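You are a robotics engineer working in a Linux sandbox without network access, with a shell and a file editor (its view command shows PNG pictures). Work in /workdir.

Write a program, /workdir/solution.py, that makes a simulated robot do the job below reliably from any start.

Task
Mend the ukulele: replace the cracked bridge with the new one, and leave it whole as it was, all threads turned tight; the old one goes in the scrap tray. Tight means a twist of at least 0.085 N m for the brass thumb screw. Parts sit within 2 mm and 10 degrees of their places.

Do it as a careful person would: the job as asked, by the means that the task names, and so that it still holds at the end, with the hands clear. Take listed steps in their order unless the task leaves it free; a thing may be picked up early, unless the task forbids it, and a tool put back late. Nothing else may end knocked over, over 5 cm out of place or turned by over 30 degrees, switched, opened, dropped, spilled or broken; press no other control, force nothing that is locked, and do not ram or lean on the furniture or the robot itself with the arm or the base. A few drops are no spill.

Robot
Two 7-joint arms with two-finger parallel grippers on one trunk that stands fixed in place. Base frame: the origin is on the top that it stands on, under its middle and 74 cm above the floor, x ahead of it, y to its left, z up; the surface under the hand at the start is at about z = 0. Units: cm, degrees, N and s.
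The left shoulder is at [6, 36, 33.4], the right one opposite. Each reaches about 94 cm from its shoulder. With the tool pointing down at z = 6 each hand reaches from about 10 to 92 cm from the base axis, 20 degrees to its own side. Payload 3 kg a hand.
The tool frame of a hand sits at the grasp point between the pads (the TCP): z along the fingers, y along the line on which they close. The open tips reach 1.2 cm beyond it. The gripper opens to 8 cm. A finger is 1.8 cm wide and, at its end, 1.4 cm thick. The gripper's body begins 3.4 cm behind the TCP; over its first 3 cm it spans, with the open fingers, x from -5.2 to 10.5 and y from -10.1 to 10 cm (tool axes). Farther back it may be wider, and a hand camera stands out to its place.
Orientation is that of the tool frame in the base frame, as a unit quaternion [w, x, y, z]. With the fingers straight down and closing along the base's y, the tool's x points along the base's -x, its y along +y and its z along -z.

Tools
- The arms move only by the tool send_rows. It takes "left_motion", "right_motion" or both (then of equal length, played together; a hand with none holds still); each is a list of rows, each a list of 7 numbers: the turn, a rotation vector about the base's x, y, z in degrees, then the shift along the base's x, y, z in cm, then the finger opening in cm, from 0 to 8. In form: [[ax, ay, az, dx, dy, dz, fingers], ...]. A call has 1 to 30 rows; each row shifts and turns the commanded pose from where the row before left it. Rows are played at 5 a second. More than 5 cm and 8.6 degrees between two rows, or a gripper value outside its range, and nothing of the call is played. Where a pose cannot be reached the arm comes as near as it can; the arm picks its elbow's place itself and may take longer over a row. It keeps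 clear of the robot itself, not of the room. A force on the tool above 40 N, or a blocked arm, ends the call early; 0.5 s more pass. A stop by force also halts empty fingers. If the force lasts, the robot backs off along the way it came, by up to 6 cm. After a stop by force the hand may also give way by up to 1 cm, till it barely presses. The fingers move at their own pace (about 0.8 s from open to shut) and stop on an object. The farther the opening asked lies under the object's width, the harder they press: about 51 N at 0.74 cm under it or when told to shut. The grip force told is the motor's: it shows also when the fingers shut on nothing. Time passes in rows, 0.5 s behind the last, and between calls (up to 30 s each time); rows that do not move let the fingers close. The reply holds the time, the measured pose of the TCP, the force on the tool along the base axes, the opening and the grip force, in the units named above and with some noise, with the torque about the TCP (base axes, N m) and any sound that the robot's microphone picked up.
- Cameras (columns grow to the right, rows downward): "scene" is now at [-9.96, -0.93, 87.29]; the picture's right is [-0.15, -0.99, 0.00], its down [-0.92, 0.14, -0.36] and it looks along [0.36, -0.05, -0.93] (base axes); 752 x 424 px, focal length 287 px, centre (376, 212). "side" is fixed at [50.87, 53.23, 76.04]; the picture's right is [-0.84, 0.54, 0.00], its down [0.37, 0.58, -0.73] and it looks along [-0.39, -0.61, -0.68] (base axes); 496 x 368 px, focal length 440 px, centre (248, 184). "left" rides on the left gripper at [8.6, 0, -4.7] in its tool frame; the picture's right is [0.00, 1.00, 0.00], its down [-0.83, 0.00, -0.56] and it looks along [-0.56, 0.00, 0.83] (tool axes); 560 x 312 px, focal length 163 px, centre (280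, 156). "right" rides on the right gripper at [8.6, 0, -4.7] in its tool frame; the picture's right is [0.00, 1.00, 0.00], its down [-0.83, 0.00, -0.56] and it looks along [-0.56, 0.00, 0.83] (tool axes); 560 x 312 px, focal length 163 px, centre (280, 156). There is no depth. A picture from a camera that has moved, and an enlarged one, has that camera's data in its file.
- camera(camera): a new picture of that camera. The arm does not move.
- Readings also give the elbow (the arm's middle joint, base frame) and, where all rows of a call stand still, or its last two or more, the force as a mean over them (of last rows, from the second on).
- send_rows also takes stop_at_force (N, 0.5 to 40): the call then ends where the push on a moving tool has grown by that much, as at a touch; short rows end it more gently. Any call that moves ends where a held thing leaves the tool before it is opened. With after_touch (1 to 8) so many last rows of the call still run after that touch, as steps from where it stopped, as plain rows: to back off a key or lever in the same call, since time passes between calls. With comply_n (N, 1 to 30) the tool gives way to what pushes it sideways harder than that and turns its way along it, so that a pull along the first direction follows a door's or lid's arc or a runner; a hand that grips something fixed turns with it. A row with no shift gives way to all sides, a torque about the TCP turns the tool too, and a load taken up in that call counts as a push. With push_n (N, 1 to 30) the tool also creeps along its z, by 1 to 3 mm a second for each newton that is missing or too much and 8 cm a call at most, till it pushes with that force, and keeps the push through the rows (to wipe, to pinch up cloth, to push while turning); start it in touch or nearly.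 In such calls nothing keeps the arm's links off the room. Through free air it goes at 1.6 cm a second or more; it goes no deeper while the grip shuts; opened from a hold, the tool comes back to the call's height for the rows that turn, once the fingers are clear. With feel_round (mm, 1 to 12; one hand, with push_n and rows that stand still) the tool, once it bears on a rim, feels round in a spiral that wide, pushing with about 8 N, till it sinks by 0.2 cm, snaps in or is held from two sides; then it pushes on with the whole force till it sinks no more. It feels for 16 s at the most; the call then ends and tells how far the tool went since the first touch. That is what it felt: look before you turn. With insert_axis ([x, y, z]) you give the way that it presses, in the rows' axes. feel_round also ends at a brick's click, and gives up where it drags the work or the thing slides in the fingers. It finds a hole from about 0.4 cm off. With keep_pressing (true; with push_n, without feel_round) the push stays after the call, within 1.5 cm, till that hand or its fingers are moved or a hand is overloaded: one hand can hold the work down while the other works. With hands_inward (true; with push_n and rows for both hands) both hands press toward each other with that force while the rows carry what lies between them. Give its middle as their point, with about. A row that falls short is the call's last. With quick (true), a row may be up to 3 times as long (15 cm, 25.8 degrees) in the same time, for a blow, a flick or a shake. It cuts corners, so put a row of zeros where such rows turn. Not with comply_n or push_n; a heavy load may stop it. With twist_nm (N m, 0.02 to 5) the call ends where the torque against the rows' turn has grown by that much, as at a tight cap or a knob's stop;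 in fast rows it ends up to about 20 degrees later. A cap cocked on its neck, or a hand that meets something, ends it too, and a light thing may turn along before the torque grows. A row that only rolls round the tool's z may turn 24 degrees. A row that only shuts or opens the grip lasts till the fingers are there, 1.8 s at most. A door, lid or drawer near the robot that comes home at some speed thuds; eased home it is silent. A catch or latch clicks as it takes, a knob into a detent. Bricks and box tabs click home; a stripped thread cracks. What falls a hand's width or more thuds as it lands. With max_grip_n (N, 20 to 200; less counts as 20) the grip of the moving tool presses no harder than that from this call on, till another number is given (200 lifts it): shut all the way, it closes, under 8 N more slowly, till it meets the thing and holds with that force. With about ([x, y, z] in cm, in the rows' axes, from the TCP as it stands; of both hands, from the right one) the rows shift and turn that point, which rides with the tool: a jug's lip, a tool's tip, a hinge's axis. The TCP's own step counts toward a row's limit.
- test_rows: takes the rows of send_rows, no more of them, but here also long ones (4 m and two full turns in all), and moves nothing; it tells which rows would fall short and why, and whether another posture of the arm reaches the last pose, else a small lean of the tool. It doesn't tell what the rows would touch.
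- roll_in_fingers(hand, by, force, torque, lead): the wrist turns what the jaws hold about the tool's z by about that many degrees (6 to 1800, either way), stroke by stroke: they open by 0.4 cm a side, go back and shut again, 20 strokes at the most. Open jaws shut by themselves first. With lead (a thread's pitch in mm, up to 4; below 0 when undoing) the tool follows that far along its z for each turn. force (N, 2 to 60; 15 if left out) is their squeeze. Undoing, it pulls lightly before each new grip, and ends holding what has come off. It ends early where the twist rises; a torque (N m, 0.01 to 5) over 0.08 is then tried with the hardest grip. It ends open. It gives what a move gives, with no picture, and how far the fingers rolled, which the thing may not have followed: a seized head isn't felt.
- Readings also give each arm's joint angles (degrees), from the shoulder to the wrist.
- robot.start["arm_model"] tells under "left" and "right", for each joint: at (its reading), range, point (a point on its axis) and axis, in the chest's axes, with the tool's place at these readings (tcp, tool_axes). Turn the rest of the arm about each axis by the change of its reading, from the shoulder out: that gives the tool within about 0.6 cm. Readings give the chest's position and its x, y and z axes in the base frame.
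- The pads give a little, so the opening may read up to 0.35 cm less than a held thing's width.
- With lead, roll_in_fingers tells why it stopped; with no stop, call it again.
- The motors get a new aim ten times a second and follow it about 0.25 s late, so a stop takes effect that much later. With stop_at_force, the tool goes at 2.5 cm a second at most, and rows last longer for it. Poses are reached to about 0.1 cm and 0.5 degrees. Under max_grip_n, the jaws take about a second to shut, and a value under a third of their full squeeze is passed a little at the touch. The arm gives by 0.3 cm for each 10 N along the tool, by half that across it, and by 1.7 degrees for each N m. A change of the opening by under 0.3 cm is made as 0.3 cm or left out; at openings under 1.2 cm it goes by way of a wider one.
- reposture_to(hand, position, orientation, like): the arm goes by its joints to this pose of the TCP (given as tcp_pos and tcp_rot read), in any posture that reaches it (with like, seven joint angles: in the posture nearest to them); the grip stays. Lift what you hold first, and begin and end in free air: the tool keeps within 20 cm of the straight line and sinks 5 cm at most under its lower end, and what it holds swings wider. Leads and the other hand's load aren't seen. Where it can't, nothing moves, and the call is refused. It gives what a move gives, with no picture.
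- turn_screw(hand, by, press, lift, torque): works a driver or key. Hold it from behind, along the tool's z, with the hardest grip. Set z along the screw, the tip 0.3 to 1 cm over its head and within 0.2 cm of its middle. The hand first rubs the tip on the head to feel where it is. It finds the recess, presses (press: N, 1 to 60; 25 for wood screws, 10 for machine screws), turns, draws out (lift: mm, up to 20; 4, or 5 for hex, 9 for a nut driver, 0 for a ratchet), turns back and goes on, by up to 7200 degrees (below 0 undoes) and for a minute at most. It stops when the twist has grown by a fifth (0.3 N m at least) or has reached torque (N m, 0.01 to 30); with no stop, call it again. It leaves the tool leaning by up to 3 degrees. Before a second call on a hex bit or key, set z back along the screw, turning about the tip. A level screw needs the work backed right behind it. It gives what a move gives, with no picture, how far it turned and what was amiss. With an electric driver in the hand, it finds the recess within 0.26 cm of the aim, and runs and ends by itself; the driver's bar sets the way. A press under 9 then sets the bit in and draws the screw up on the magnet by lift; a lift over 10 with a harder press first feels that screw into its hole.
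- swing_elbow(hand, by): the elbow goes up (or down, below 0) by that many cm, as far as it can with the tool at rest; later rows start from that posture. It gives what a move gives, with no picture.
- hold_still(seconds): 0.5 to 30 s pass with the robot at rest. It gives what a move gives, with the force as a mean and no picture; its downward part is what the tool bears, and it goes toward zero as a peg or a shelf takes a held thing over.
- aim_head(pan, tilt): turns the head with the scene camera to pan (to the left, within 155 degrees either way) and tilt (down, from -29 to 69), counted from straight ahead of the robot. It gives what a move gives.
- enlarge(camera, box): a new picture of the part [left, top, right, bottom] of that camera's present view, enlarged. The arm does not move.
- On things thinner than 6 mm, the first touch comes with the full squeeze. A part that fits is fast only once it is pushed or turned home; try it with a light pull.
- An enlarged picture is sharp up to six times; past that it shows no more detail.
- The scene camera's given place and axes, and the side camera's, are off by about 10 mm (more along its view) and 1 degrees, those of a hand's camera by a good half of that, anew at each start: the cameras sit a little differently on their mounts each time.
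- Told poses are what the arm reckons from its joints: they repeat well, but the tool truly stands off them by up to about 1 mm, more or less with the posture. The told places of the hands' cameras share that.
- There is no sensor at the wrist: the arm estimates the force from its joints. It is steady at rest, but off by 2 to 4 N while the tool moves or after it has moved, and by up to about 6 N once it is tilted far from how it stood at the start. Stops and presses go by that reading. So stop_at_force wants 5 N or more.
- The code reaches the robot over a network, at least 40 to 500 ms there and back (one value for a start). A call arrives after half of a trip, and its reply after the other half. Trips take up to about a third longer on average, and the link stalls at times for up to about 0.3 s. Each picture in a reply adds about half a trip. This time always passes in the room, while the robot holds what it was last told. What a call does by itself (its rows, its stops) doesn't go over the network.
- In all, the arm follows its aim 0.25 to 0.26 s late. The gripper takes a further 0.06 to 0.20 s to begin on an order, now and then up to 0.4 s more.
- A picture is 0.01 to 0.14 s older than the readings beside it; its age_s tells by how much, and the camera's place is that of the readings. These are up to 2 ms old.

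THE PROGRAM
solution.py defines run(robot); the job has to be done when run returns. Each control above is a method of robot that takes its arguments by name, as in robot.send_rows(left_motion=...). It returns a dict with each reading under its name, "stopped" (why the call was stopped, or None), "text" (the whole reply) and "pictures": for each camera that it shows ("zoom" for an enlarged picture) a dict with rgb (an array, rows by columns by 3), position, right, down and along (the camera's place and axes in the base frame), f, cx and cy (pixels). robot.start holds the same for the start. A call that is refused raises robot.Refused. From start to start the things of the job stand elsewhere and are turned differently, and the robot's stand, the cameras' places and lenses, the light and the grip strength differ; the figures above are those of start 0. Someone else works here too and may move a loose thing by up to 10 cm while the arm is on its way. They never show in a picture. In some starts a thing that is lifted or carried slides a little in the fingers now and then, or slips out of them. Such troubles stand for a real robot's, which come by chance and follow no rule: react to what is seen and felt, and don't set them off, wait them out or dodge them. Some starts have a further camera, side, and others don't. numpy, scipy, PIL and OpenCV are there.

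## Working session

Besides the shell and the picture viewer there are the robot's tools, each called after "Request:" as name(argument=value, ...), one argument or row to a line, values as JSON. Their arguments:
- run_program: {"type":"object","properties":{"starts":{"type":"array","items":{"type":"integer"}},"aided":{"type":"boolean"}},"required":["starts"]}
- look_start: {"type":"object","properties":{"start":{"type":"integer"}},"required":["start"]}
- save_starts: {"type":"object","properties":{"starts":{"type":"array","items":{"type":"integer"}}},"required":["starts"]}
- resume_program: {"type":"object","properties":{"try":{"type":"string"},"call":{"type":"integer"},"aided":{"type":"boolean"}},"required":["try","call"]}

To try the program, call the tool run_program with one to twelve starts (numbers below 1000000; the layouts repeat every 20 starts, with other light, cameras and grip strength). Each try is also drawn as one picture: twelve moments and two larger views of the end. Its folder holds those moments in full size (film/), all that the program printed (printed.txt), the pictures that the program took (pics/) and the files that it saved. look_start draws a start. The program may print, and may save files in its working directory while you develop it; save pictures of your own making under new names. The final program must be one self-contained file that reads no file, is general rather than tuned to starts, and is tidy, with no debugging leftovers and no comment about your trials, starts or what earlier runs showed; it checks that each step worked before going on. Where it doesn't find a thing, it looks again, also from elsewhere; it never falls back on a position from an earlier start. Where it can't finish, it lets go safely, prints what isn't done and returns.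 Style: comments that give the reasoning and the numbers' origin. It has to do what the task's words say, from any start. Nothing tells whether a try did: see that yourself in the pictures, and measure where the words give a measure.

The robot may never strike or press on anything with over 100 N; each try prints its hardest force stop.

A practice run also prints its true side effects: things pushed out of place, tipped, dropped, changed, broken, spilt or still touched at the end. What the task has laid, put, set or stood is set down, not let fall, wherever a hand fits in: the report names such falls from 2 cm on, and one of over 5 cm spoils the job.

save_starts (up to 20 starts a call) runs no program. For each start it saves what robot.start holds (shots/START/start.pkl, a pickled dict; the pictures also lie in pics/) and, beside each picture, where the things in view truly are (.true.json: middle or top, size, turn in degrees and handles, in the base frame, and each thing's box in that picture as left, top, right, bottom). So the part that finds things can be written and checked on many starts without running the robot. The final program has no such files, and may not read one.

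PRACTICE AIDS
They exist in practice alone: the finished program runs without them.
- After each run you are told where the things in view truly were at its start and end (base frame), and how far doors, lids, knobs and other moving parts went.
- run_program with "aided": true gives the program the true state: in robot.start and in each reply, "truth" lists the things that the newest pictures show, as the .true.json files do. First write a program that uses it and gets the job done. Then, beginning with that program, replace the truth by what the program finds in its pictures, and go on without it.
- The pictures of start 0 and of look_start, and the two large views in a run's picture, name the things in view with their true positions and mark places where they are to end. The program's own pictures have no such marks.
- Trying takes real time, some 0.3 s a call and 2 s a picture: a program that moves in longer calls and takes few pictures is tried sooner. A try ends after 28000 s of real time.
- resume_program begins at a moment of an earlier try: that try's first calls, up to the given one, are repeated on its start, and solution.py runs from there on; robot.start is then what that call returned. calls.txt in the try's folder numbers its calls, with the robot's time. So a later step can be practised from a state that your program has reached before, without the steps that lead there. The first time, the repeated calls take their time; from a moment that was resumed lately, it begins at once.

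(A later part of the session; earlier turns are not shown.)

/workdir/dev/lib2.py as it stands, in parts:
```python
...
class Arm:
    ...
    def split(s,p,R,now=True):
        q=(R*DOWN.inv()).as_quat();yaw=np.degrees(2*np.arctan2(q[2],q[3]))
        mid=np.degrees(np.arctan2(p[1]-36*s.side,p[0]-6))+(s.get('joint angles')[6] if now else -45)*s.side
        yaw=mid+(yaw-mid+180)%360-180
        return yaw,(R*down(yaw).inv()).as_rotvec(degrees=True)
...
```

Request:
run_program(
  starts=[160,161,162,163,164,165,166,167,168,169,170,171],
)

```text
start 160: the program ran to its end; ended at 1015 s after 369 calls; force stops 0; side effects: none; picture: runs/037_start160/film.png
truly, at the start (base frame, cm): new bridge middle [32.1, 17.3, 0.8], turned -45.0 degrees; cover plate middle [22.0, -2.0, 6.6], turned -90.0 degrees; brass thumb screw middle [22.0, 5.3, 6.2], turned -90.0 degrees; brass thumb screw middle [22.0, -9.3, 6.2], turned -90.0 degrees; cracked bridge middle [22.0, -2.0, 5.8], turned -90.0 degrees; scrap tray top [14.0, -25.5, 0.4], turned 90.0 degrees; resonator leaflet middle [50.5, -17.6, 13.3], turned -95.0 degrees; pickup leaflet middle [52.9, 50.0, 13.3], turned -90.0 degrees; black screw coil middle [32.5, 39.0, 0.6], turned -90.0 degrees
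truly, at the end (base frame, cm): new bridge middle [22.1, -2.2, 5.8], turned 90.0 degrees; cover plate middle [22.1, -2.3, 6.6], turned -91.0 degrees; brass thumb screw middle [22.1, 5.1, 6.2], turned 72.0 degrees; brass thumb screw middle [21.9, -9.5, 6.2], turned 79.0 degrees; cracked bridge middle [13.0, -23.4, 1.2], turned -8.0 degrees; scrap tray top [14.0, -25.5, 0.4], turned 90.0 degrees

start 161: the program ran to its end; ended at 949 s after 379 calls; force stops 0; side effects: none; picture: runs/037_start161/film.png
truly, at the start (base frame, cm): new bridge middle [42.0, 22.9, 0.8], turned -127.0 degrees; cover plate middle [32.0, -2.0, 6.6], turned -90.0 degrees; brass thumb screw middle [32.0, 5.3, 6.2], turned -90.0 degrees; brass thumb screw middle [32.0, -9.3, 6.2], turned -90.0 degrees; cracked bridge middle [32.0, -2.0, 5.8], turned -90.0 degrees; scrap tray top [24.0, -25.5, 0.4], turned 90.0 degrees; resonator leaflet middle [60.8, -18.1, 13.3], turned -88.0 degrees; resonator ukulele middle [32.0, -17.7, 3.9], turned -90.0 degrees; pickup leaflet middle [62.9, 50.0, 13.3], turned -90.0 degrees; scrap tray middle [24.0, -25.5, 1.1], turned -90.0 degrees; black screw coil middle [42.5, 39.0, 0.6], turned -90.0 degrees; polish bottle middle [37.5, -53.5, 4.1], turned -90.0 degrees
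truly, at the end (base frame, cm): new bridge middle [32.0, -2.0, 5.8], turned -90.0 degrees; cover plate middle [32.0, -2.0, 6.6], turned -90.0 degrees; brass thumb screw middle [32.0, 5.3, 6.2], turned 76.0 degrees; brass thumb screw middle [31.9, -9.3, 6.2], turned 43.0 degrees; cracked bridge middle [22.9, -25.4, 1.2], turned -68.0 degrees; scrap tray top [24.0, -25.5, 0.4], turned 90.0 degrees

start 162: the program ran to its end; ended at 888 s after 365 calls; force stops 0; side effects: none; picture: runs/037_start162/film.png
truly, at the start (base frame, cm): new bridge middle [42.8, 21.3, 0.8], turned 93.0 degrees; cover plate middle [32.0, -2.0, 6.6], turned -90.0 degrees; brass thumb screw middle [32.0, 5.3, 6.2], turned -90.0 degrees; brass thumb screw middle [32.0, -9.3, 6.2], turned -90.0 degrees; cracked bridge middle [32.0, -2.0, 5.8], turned -90.0 degrees; scrap tray top [24.0, -25.5, 0.4], turned 90.0 degrees; resonator leaflet middle [60.0, -17.9, 13.3], turned -98.0 degrees; pickup leaflet middle [62.9, 50.0, 13.3], turned -90.0 degrees; black screw coil middle [42.5, 39.0, 0.6], turned -90.0 degrees; resonator ukulele middle [32.0, -17.7, 3.9], turned -90.0 degrees; scrap tray middle [24.0, -25.5, 1.1], turned -90.0 degrees; polish bottle middle [37.5, -53.5, 4.1], turned -90.0 degrees; open nickel cover middle [43.0, 50.0, 0.9], turned -90.0 degrees
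truly, at the end (base frame, cm): new bridge middle [32.2, -2.0, 5.8], turned 90.0 degrees; cover plate middle [32.2, -2.1, 6.6], turned -90.0 degrees; brass thumb screw middle [32.1, 5.3, 6.2], turned 61.0 degrees; brass thumb screw middle [32.0, -9.3, 6.2], turned 130.0 degrees; cracked bridge middle [23.0, -25.4, 1.2], turned -58.0 degrees; scrap tray top [24.0, -25.5, 0.4], turned 90.0 degrees

start 163: the program ran to its end; ended at 843 s after 353 calls; force stops 0; side effects: none; picture: runs/037_start163/film.png
truly, at the start (base frame, cm): new bridge middle [27.7, 20.9, 0.8], turned 159.0 degrees; cover plate middle [22.0, 3.0, 6.6], turned -90.0 degrees; brass thumb screw middle [22.0, -4.3, 6.2], turned -90.0 degrees; scrap tray top [14.0, -20.5, 0.4], turned 90.0 degrees; resonator leaflet middle [46.0, 6.8, 13.3], turned -95.0 degrees; black screw coil middle [32.5, 44.0, 0.6], turned -90.0 degrees; pickup leaflet middle [52.9, 55.0, 13.3], turned -90.0 degrees; resonator ukulele middle [22.0, -12.7, 3.9], turned -90.0 degrees
truly, at the end (base frame, cm): new bridge middle [22.1, 2.8, 5.8], turned 89.0 degrees; cover plate middle [22.0, 2.7, 6.6], turned -91.0 degrees; brass thumb screw middle [21.9, -4.5, 6.2], turned 66.0 degrees; cracked bridge middle [12.9, -18.3, 1.2], turned -57.0 degrees; scrap tray top [14.0, -20.5, 0.4], turned 90.0 degrees

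start 164: the program ran to its end; ended at 1000 s after 364 calls; force stops 0; side effects: none; picture: runs/037_start164/film.png
truly, at the start (base frame, cm): new bridge middle [33.8, 16.3, 0.8], turned -15.0 degrees; cover plate middle [32.0, -2.0, 6.6], turned -90.0 degrees; brass thumb screw middle [32.0, 5.3, 6.2], turned -90.0 degrees; brass thumb screw middle [32.0, -9.3, 6.2], turned -90.0 degrees; cracked bridge middle [32.0, -2.0, 5.8], turned -90.0 degrees; scrap tray top [24.0, -25.5, 0.4], turned 90.0 degrees; resonator leaflet middle [53.8, -2.1, 13.3], turned -88.0 degrees; polish bottle middle [37.5, -53.5, 4.1], turned -90.0 degrees; pickup leaflet middle [62.9, 50.0, 13.3], turned -90.0 degrees; duster middle [53.9, -64.3, 2.5], its own corners [[55.1, -54.6, 0.1], [50.9, -63.3, 0.1], [53.8, -70.9, 0.1], [52.7, -60.4, 4.2]], 16% lying open; oil vial middle [31.0, -54.5, 3.0], turned -90.0 degrees; black screw coil middle [42.5, 39.0, 0.6], turned -90.0 degrees; scrap tray middle [24.0, -25.5, 1.1], turned -90.0 degrees; resonator ukulele middle [32.0, -17.7, 3.9], turned -90.0 degrees; blue wax tin middle [32.5, -62.0, 1.5], turned -90.0 degrees
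truly, at the end (base frame, cm): new bridge middle [32.0, -2.3, 5.8], turned 90.0 degrees; cover plate middle [31.9, -2.2, 6.6], turned -90.0 degrees; brass thumb screw middle [32.0, 5.1, 6.2], turned 66.0 degrees; brass thumb screw middle [32.0, -9.5, 6.2], turned 92.0 degrees; cracked bridge middle [23.0, -25.4, 1.2], turned -59.0 degrees; scrap tray top [24.0, -25.5, 0.4], turned 90.0 degrees

start 165: the program ran to its end; ended at 896 s after 379 calls; force stops 0; side effects: none; picture: runs/037_start165/film.png
truly, at the start (base frame, cm): new bridge middle [35.9, 13.6, 0.8], turned -12.0 degrees; cover plate middle [22.0, -2.0, 6.6], turned -90.0 degrees; brass thumb screw middle [22.0, 5.3, 6.2], turned -90.0 degrees; brass thumb screw middle [22.0, -9.3, 6.2], turned -90.0 degrees; cracked bridge middle [22.0, -2.0, 5.8], turned -90.0 degrees; scrap tray top [14.0, -25.5, 0.4], turned 90.0 degrees; resonator leaflet middle [45.0, -17.3, 13.3], turned -87.0 degrees; resonator ukulele middle [22.0, -17.7, 3.9], turned -90.0 degrees; scrap tray middle [14.0, -25.5, 1.1], turned -90.0 degrees; polish bottle middle [27.5, -53.5, 4.1], turned -90.0 degrees
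truly, at the end (base frame, cm): new bridge middle [22.0, -2.3, 5.8], turned 89.0 degrees; cover plate middle [22.0, -2.3, 6.6], turned -90.0 degrees; brass thumb screw middle [22.1, 5.1, 6.2], turned 77.0 degrees; brass thumb screw middle [21.9, -9.5, 6.2], turned 6.0 degrees; cracked bridge middle [13.1, -23.5, 1.2], turned -8.0 degrees; scrap tray top [14.0, -25.5, 0.4], turned 90.0 degrees

start 166: the program ran to its end; ended at 884 s after 361 calls; force stops 0; side effects: none; picture: runs/037_start166/film.png
truly, at the start (base frame, cm): new bridge middle [24.1, 21.8, 0.8], turned 51.0 degrees; cover plate middle [22.0, -2.0, 6.6], turned -90.0 degrees; brass thumb screw middle [22.0, 5.3, 6.2], turned -90.0 degrees; brass thumb screw middle [22.0, -9.3, 6.2], turned -90.0 degrees; cracked bridge middle [22.0, -2.0, 5.8], turned -90.0 degrees; scrap tray top [14.0, -25.5, 0.4], turned 90.0 degrees; resonator leaflet middle [47.6, -20.6, 13.3], turned -104.0 degrees; pickup leaflet middle [52.9, 50.0, 13.3], turned -90.0 degrees; resonator ukulele middle [22.0, -17.7, 3.9], turned -90.0 degrees
truly, at the end (base frame, cm): new bridge middle [22.0, -2.2, 5.8], turned 90.0 degrees; cover plate middle [21.9, -2.2, 6.6], turned -90.0 degrees; brass thumb screw middle [22.0, 5.1, 6.2], turned 45.0 degrees; brass thumb screw middle [21.9, -9.5, 6.2], turned 63.0 degrees; cracked bridge middle [15.1, -23.2, 1.2], turned -48.0 degrees; scrap tray top [14.0, -25.4, 0.4], turned 90.0 degrees

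start 167: the program ran to its end; ended at 973 s after 369 calls; force stops 0; side effects: none; picture: runs/037_start167/film.png
truly, at the start (base frame, cm): new bridge middle [31.2, 20.3, 0.8], turned 81.0 degrees; cover plate middle [22.0, -2.0, 6.6], turned -90.0 degrees; brass thumb screw middle [22.0, 5.3, 6.2], turned -90.0 degrees; brass thumb screw middle [22.0, -9.3, 6.2], turned -90.0 degrees; cracked bridge middle [22.0, -2.0, 5.8], turned -90.0 degrees; scrap tray top [14.0, -25.5, 0.4], turned 90.0 degrees; resonator leaflet middle [47.6, -11.0, 13.3], turned -79.0 degrees; pickup leaflet middle [52.9, 50.0, 13.3], turned -90.0 degrees
truly, at the end (base frame, cm): new bridge middle [22.0, -2.3, 5.8], turned 90.0 degrees; cover plate middle [22.0, -2.3, 6.6], turned -90.0 degrees; brass thumb screw middle [22.0, 5.1, 6.2], turned 29.0 degrees; brass thumb screw middle [21.9, -9.5, 6.2], turned 71.0 degrees; cracked bridge middle [13.0, -23.3, 1.2], turned -8.0 degrees; scrap tray top [14.0, -25.5, 0.4], turned 90.0 degrees

start 168: the program ran to its end; ended at 997 s after 365 calls; force stops 0; side effects: none; picture: runs/037_start168/film.png
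truly, at the start (base frame, cm): new bridge middle [33.9, 12.9, 0.8], turned -128.0 degrees; cover plate middle [32.0, -2.0, 6.6], turned -90.0 degrees; brass thumb screw middle [32.0, 5.3, 6.2], turned -90.0 degrees; brass thumb screw middle [32.0, -9.3, 6.2], turned -90.0 degrees; cracked bridge middle [32.0, -2.0, 5.8], turned -90.0 degrees; scrap tray top [24.0, -25.5, 0.4], turned 90.0 degrees; resonator leaflet middle [61.6, -0.1, 13.3], turned -92.0 degrees; polish bottle middle [37.5, -53.5, 4.1], turned -90.0 degrees; pickup leaflet middle [62.9, 50.0, 13.3], turned -90.0 degrees; oil vial middle [31.0, -54.5, 3.0], turned -90.0 degrees; duster middle [53.9, -64.2, 2.5], its own corners [[55.2, -54.6, 0.1], [50.9, -63.3, 0.1], [53.8, -70.8, 0.1], [52.8, -60.4, 4.2]], 16% lying open; black screw coil middle [42.5, 39.0, 0.6], turned -90.0 degrees; scrap tray middle [24.0, -25.5, 1.1], turned -90.0 degrees; resonator ukulele middle [32.0, -17.7, 3.9], turned -90.0 degrees; blue wax tin middle [32.5, -62.0, 1.5], turned -90.0 degrees
truly, at the end (base frame, cm): new bridge middle [32.0, -2.1, 5.8], turned -90.0 degrees; cover plate middle [32.0, -2.2, 6.6], turned -90.0 degrees; brass thumb screw middle [32.0, 5.1, 6.2], turned 81.0 degrees; brass thumb screw middle [32.0, -9.5, 6.2], turned 63.0 degrees; cracked bridge middle [23.1, -25.4, 1.2], turned -58.0 degrees; scrap tray top [24.0, -25.5, 0.4], turned 90.0 degrees

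start 169: the program ran to its end; ended at 894 s after 382 calls; force stops 0; side effects: none; picture: runs/037_start169/film.png
truly, at the start (base frame, cm): new bridge middle [29.3, 23.1, 0.8], turned -155.0 degrees; cover plate middle [27.0, -2.0, 6.6], turned -90.0 degrees; brass thumb screw middle [27.0, 5.3, 6.2], turned -90.0 degrees; brass thumb screw middle [27.0, -9.3, 6.2], turned -90.0 degrees; cracked bridge middle [27.0, -2.0, 5.8], turned -90.0 degrees; scrap tray top [19.0, -25.5, 0.4], turned 90.0 degrees; resonator leaflet middle [54.8, 0.2, 13.3], turned -83.0 degrees; resonator ukulele middle [27.0, -17.7, 3.9], turned -90.0 degrees; polish bottle middle [32.5, -53.5, 4.1], turned -90.0 degrees; scrap tray middle [19.0, -25.5, 1.1], turned -90.0 degrees; pickup leaflet middle [57.9, 50.0, 13.3], turned -90.0 degrees; black screw coil middle [37.5, 39.0, 0.6], turned -90.0 degrees; oil vial middle [26.0, -54.5, 3.0], turned -90.0 degrees
truly, at the end (base frame, cm): new bridge middle [27.0, -2.3, 5.8], turned -90.0 degrees; cover plate middle [26.9, -2.3, 6.6], turned -90.0 degrees; brass thumb screw middle [26.9, 5.1, 6.2], turned 154.0 degrees; brass thumb screw middle [27.0, -9.5, 6.2], turned 34.0 degrees; cracked bridge middle [19.1, -23.4, 1.2], turned -63.0 degrees; scrap tray top [19.0, -25.5, 0.4], turned 90.0 degrees
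Could not put the neck screw in the stand: the thumb screw has slipped out of the fingers

start 170: the program ran to its end; ended at 913 s after 361 calls; force stops 0; side effects: none; picture: runs/037_start170/film.png
truly, at the start (base frame, cm): new bridge middle [22.2, 13.9, 0.8], turned -41.0 degrees; cover plate middle [22.0, -2.0, 6.6], turned -90.0 degrees; brass thumb screw middle [22.0, 5.3, 6.2], turned -90.0 degrees; brass thumb screw middle [22.0, -9.3, 6.2], turned -90.0 degrees; cracked bridge middle [22.0, -2.0, 5.8], turned -90.0 degrees; scrap tray top [14.0, -25.5, 0.4], turned 90.0 degrees; resonator leaflet middle [49.0, -3.4, 13.3], turned -101.0 degrees; resonator ukulele middle [22.0, -17.7, 3.9], turned -90.0 degrees; polish bottle middle [27.5, -53.5, 4.1], turned -90.0 degrees; scrap tray middle [14.0, -25.5, 1.1], turned -90.0 degrees; duster middle [43.9, -64.3, 2.5], its own corners [[45.1, -54.6, 0.1], [40.9, -63.3, 0.1], [43.8, -70.9, 0.1], [42.7, -60.4, 4.2]], 16% lying open
truly, at the end (base frame, cm): new bridge middle [21.9, -2.2, 5.8], turned 91.0 degrees; cover plate middle [21.8, -2.3, 6.6], turned -89.0 degrees; brass thumb screw middle [21.9, 5.1, 6.2], turned 121.0 degrees; brass thumb screw middle [22.0, -9.5, 6.2], turned 96.0 degrees; cracked bridge middle [12.9, -23.6, 1.2], turned -9.0 degrees; scrap tray top [14.0, -25.5, 0.4], turned 90.0 degrees

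start 171: the program ran to its end; ended at 1058 s after 377 calls; force stops 0; side effects: none; picture: runs/037_start171/film.png
truly, at the start (base frame, cm): new bridge middle [42.0, 17.2, 0.8], turned 131.0 degrees; cover plate middle [27.0, 3.0, 6.6], turned -90.0 degrees; brass thumb screw middle [27.0, 10.3, 6.2], turned -90.0 degrees; brass thumb screw middle [27.0, -4.3, 6.2], turned -90.0 degrees; cracked bridge middle [27.0, 3.0, 5.8], turned -90.0 degrees; scrap tray top [19.0, -20.5, 0.4], turned 90.0 degrees; resonator leaflet middle [48.3, -10.5, 13.3], turned -92.0 degrees; black screw coil middle [37.5, 44.0, 0.6], turned -90.0 degrees; pickup leaflet middle [57.9, 55.0, 13.3], turned -90.0 degrees; open nickel cover middle [38.0, 55.0, 0.9], turned -90.0 degrees
truly, at the end (base frame, cm): new bridge middle [27.0, 2.8, 5.8], turned 90.0 degrees; cover plate middle [27.0, 2.8, 6.6], turned -91.0 degrees; brass thumb screw middle [27.1, 10.1, 6.2], turned 59.0 degrees; brass thumb screw middle [26.9, -4.5, 6.2], turned 51.0 degrees; cracked bridge middle [18.0, -18.2, 1.2], turned -52.0 degrees; scrap tray top [19.0, -20.5, 0.4], turned 90.0 degrees
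```

```bash
cd /workdir; for s in 160 161 162 163 164 165 166 167 168 169 170 171; do echo "$s: $(cat runs/037_start$s/printed.txt | head -3)"; done; ls runs/037_start163 runs/037_start163/film
```

```text
160: 
161: 
162: 
163: 
164: 
165: 
166: 
167: 
168: 
169: Could not put the neck screw in the stand: the thumb screw has slipped out of the fingers
170: 
171: 
runs/037_start163:
calls.txt
film
film.png
pics
printed.txt
solution.py

runs/037_start163/film:
00_0s.png
01_21s.png
02_60s.png
03_103s.png
04_136s.png
05_205s.png
06_258s.png
07_357s.png
08_451s.png
09_560s.png
10_779s.png
11_843s.png
```

View /workdir/runs/037_start163/film.png

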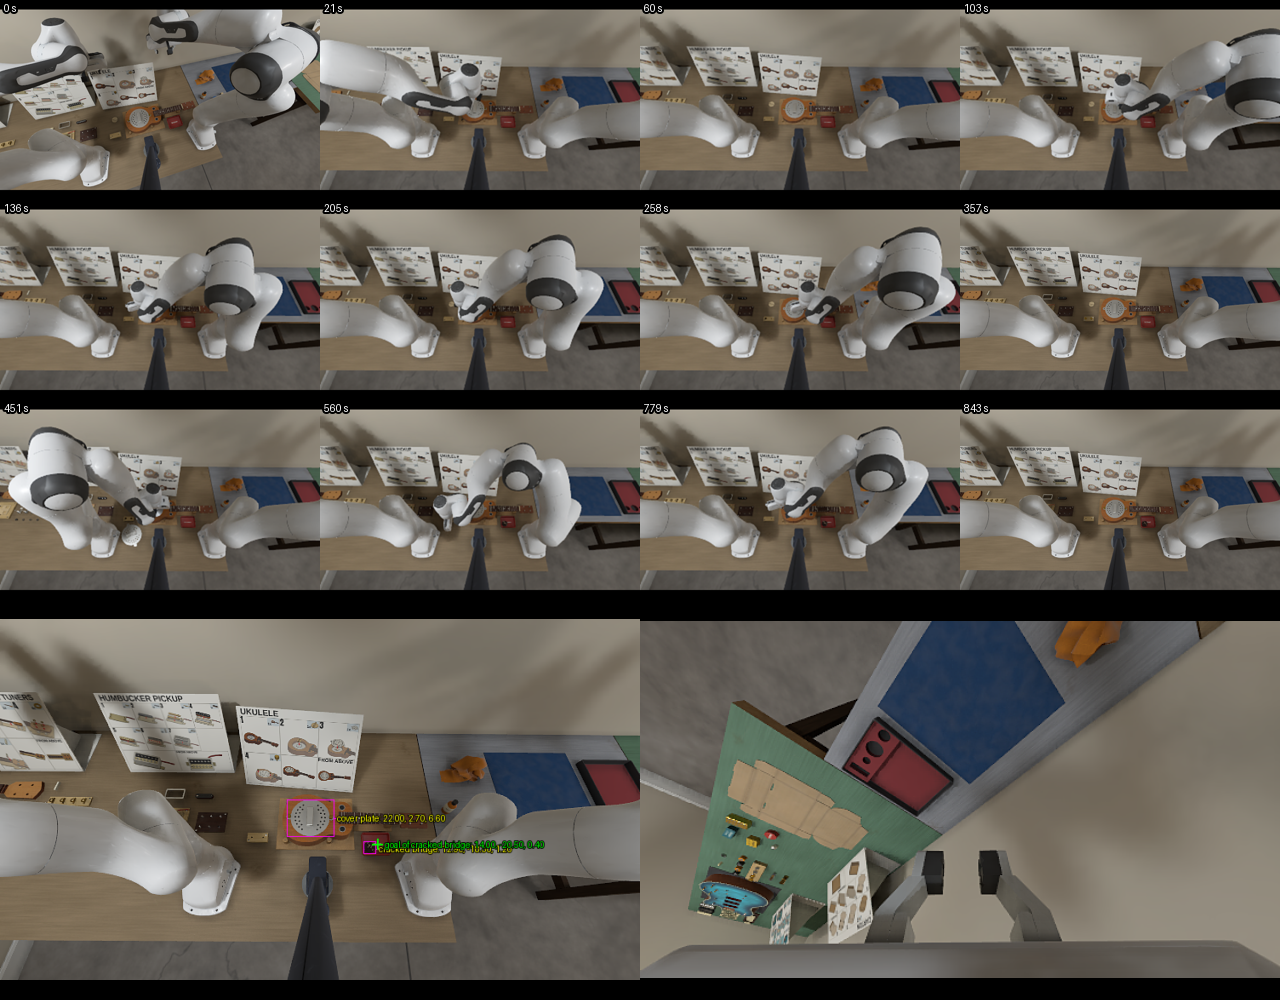

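```bash
cd /workdir && ls runs/037_start163/pics | tail -12; tail -32 runs/037_start163/calls.txt | cut -c1-170; cat dev/m.py; ls pics | head -80
```

```text
341_zoom.json
341_zoom.png
353_zoom.json
353_zoom.png
357_zoom.json
357_zoom.png
375_zoom.json
375_zoom.png
379_zoom.json
379_zoom.png
395_zoom.json
395_zoom.png
322 758.7 s send_rows
323 764.7 s send_rows
324 770.7 s send_rows
325 772.5 s send_rows
326 773.5 s send_rows
327 774.5 s send_rows
328 775.5 s send_rows
329 778.7 s send_rows
330 778.8 s enlarge
331 779.0 s test_rows
332 781.0 s send_rows
333 782.2 s send_rows
334 782.3 s enlarge
335 786.9 s send_rows
336 788.5 s send_rows
337 796.3 s send_rows
338 804.1 s send_rows
339 811.9 s send_rows
340 813.5 s send_rows
341 815.3 s send_rows
342 821.1 s send_rows
343 827.0 s send_rows
344 828.8 s send_rows
345 829.8 s send_rows
346 830.6 s send_rows
347 831.6 s send_rows
348 834.9 s send_rows
349 835.0 s enlarge
350 835.2 s test_rows
351 838.0 s send_rows
352 839.4 s reposture_to
353 843.2 s reposture_to
# m.py [-r] cols scale run:n,n,n ...   draws logged matches (-r: fit again with the present code)
from v import *
a=sys.argv[1:];redo=a[0]=='-r';a=a[redo:];ims=[]
for x in a[2:]:
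    run,ns=x.split(':')
    for n in ns.split(','):
        d=meas(run,int(n));v=d['view']
        m=v.best(d['S'],d['guess'],*d['args'],**d['kw']) if redo else d['pose'] and v.fit(d['S'],d['pose'],[0]*6,0)
        if redo: print(run,n,d['shape'],m and ps(m))
        im=draw(v,[(d['S'],m or d['guess'])],float(a[1])*560/v.rgb.shape[1]);cv2.putText(im,f'{run} {n}',(4,14),0,.45,(255,255,0));ims.append(im)
tile(ims,int(a[0]),'t')
all0.png
all1.png
all2.png
all3.png
t.png
top.png
```

```bash
cd /workdir && cat > dev/ends.py <<'E'
# ends.py BATCH : last close-up of the tail and neck screw of each run
import sys,glob,cv2,numpy as np
ims=[]
for d in sorted(glob.glob(f'/workdir/runs/{sys.argv[1]}_start*')):
    z=sorted(glob.glob(d+'/pics/*_zoom.png'))
    for f,n in ((z[-3],'tail'),(z[-1],'neck')):
        im=cv2.resize(cv2.imread(f),(280,156),interpolation=cv2.INTER_AREA)
        cv2.putText(im,d.split('start')[1]+' '+n,(4,14),0,.5,(0,255,255));ims.append(im)
while len(ims)%6: ims.append(0*ims[0])
cv2.imwrite('/workdir/pics/ends_%s.png'%sys.argv[1],np.vstack([np.hstack(ims[i:i+6]) for i in range(0,len(ims),6)]))
E
python3 dev/ends.py 037
```

```text
(no output)
```

View /workdir/pics/ends_037.png

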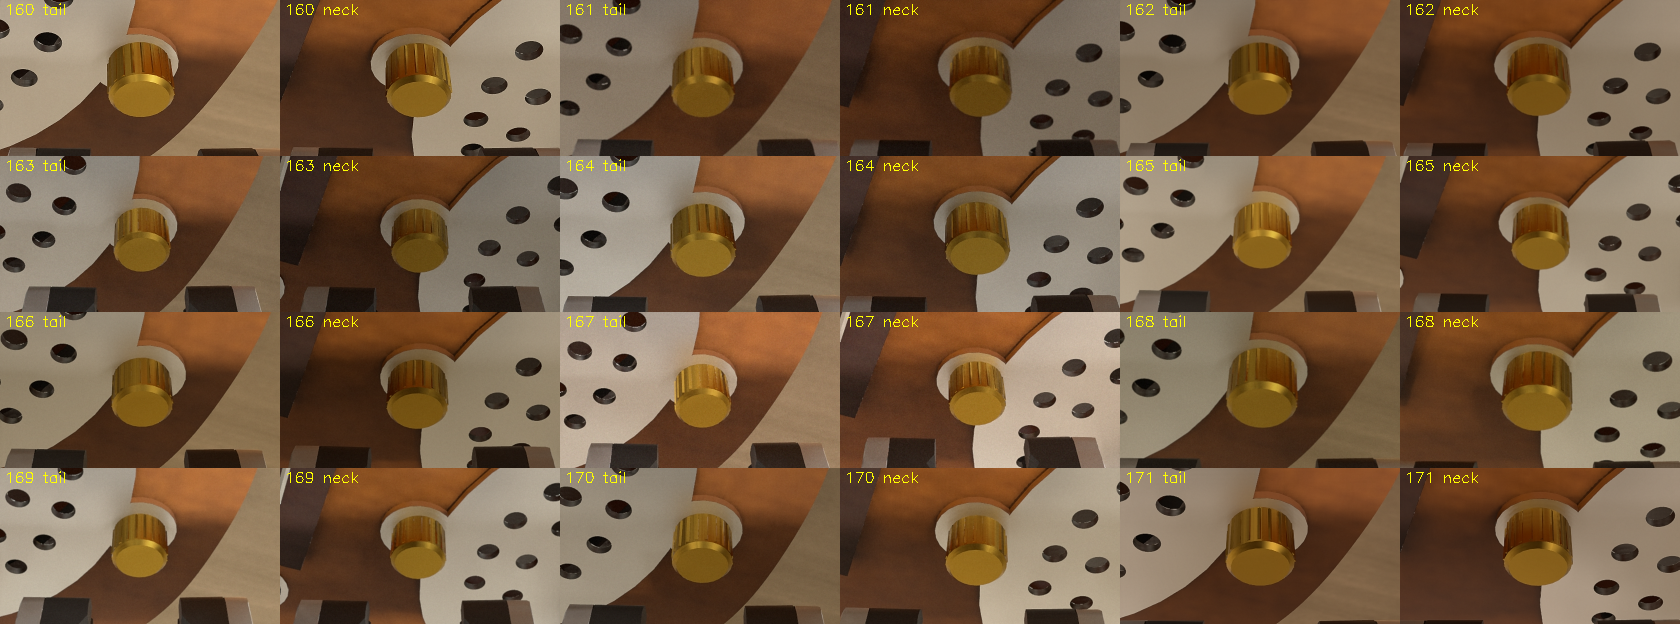

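```bash
cd /workdir
cat dev/lg.sh; sed -n 1,200p runs/031_start140/log.txt | cut -c1-150 | grep -E "HEAD|WELL|STEP|==|step|PLATE" | head -60
```

```text
#!/bin/bash
# lg.sh RUN FROMPATTERN [lines]: a run's log, shortened
sed -n "/$2/,\$p" /workdir/runs/$1/log.txt | sed -E 's/np.float64//g; s/array//g; s/the force on the tool changed by as much as was asked[^]]*/touch/; s/stopped in //; s/ +/ /g; s/the arm would //; s/reaches the last pose from here//' | head -${3:-60} | cut -c1-170
0#0 #### STEP park the arms
13#4 #### STEP find the ukulele
15#8     m002_PLATE r 0.45 lev [21.93 -1.81  5.9 ] y-0.1 t0.0 s0.98
23#12     m003_PLATE r 4 free [22.3  -1.91  6.12] y-3.6 t6.3 s0.40
23#12     m004_PLATE r 4 free [22.01 -1.61  6.97] y0.4 t0.5 s0.91
23#12     m005_PLATE r 4 free [22.   -1.61  6.96] y0.5 t0.2 s0.89
23#12     m006_PLATE r 4 free [22.01 -1.61  6.96] y0.5 t0.2 s0.89
23#12     m007_PLATE r 4 free [22.01 -1.61  6.96] y0.5 t0.2 s0.89
28#15     m008_PLATE r 4 free [24.33 -1.68  4.99] y-1.8 t5.9 s0.18
28#15     m009_PLATE r 4 free [22.77 -2.58  5.44] y-0.7 t4.6 s0.15
28#15     m010_PLATE r 4 free [21.56 -1.97  6.55] y2.3 t3.5 s0.41
28#15     m011_PLATE r 4 free [21.65 -1.89  6.92] y0.4 t0.3 s0.94
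28#15     m012_PLATE r 4 free [21.63 -1.81  7.03] y-0.1 t1.2 s0.60
33#18     m013_PLATE r 4 free [19.61 -3.35  5.08] y2.1 t5.2 s0.26
33#18     m014_PLATE r 4 free [21.36 -2.12  5.83] y-1.9 t3.9 s0.22
33#18     m015_PLATE r 4 free [22.   -1.69  6.88] y0.4 t0.3 s0.94
33#18     m016_PLATE r 4 free [22.   -1.69  6.88] y0.4 t0.3 s0.94
33#18     m017_PLATE r 4 free [22.   -1.7   7.08] y0.4 t3.0 s0.46
38#21     m018_PLATE r 4 free [19.39 -3.04  5.13] y-0.7 t5.1 s0.21
38#21     m019_PLATE r 4 free [21.56 -1.93  5.49] y1.0 t7.2 s0.31
38#21     m020_PLATE r 4 free [22.36 -1.88  6.92] y0.4 t0.3 s0.94
38#21     m021_PLATE r 4 free [22.36 -1.88  6.92] y0.4 t0.3 s0.95
38#21     m022_PLATE r 4 free [22.37 -1.86  6.94] y0.6 t0.5 s0.91
38#21 #### STEP find the loose things
38#21 == survey screw stand scrap tray new bridge cpu7
51#32 #### STEP find the screws
86#36     m027_PLATE r 4 free [21.86 -1.59  5.83] y-0.1 t0.5 s0.96
86#36     m028_PLATE r 4 free [21.85 -1.6   5.82] y-0.0 t0.5 s0.93
86#36     m029_PLATE r 4 free [21.85 -1.6   5.82] y0.0 t0.5 s0.93
86#36     m030_PLATE r 4 free [21.85 -1.6   5.82] y0.0 t0.5 s0.93
86#36     m031_PLATE r 4 free [21.84 -1.63  6.34] y-0.1 t8.7 s0.46
91#39     m032_PLATE r 4 free [21.42 -1.98  5.66] y0.0 t1.1 s0.61
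91#39     m033_PLATE r 4 free [21.45 -1.99  5.78] y0.0 t0.5 s0.96
91#39     m034_PLATE r 4 free [21.45 -1.99  5.78] y0.0 t0.5 s0.96
91#39     m035_PLATE r 4 free [21.7  -2.45  6.94] y-2.0 t6.7 s0.32
91#39     m036_PLATE r 4 free [23.51 -3.96  7.82] y-2.0 t1.4 s0.15
96#42     m037_PLATE r 4 free [21.91 -1.45  5.79] y1.0 t1.3 s0.60
96#42     m038_PLATE r 4 free [21.84 -1.52  5.82] y0.0 t0.5 s0.96
96#42     m039_PLATE r 4 free [21.84 -1.52  5.82] y0.0 t0.5 s0.96
96#42     m040_PLATE r 4 free [21.9  -1.57  6.34] y-0.8 t5.8 s0.42
96#42     m041_PLATE r 4 free [24.97  0.08  7.62] y-3.1 t1.2 s0.15
101#45     m042_PLATE r 4 free [22.44 -1.64  5.4 ] y-1.2 t3.6 s0.47
101#45     m043_PLATE r 4 free [22.44 -1.72  5.85] y0.0 t0.4 s0.95
101#45     m044_PLATE r 4 free [22.44 -1.72  5.85] y0.0 t0.4 s0.95
101#45     m045_PLATE r 4 free [22.43 -1.67  6.61] y0.6 t9.0 s0.31
101#45     m046_PLATE r 4 free [25.24 -1.98  7.9 ] y2.6 t1.7 s0.13
101#45 #### STEP undo the tail screw
106#49     m047_HEAD r 0.8 lev [21.91  5.2   6.33] y-0.0 t0.0 s0.82
196#69     m048_HEAD r 0.8 lev [21.84  5.17  6.81] y-0.0 t0.0 s0.79
196#69 #### STEP put the tail screw in the stand
200#72     m049_HEAD r 0.8 ly [21.92  5.13  6.81] y-0.0 t0.0 s0.93
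200#72 == pick thumb screw cpu40
202#75     m050_HEAD r 1.5 ly [21.91  5.12  6.81] y10.0 t0.0 s0.91
205#77     m051_HEAD r 0.4 ly [21.92  5.13  6.81] y12.0 t0.0 s0.86
229#94     m055_HEAD r 0.6 ly [16.   18.53  1.6 ] y-0.0 t0.0 s0.83
229#94 #### STEP undo the neck screw
234#98     m056_HEAD r 0.8 lev [21.92 -9.4   6.32] y-0.0 t0.0 s0.84
322#116     m057_HEAD r 0.8 lev [21.85 -9.42  6.83] y-0.0 t0.0 s0.85
322#116 #### STEP put the neck screw in the stand
326#119     m058_HEAD r 0.8 ly [21.94 -9.45  6.83] y-0.1 t0.0 s0.86
```

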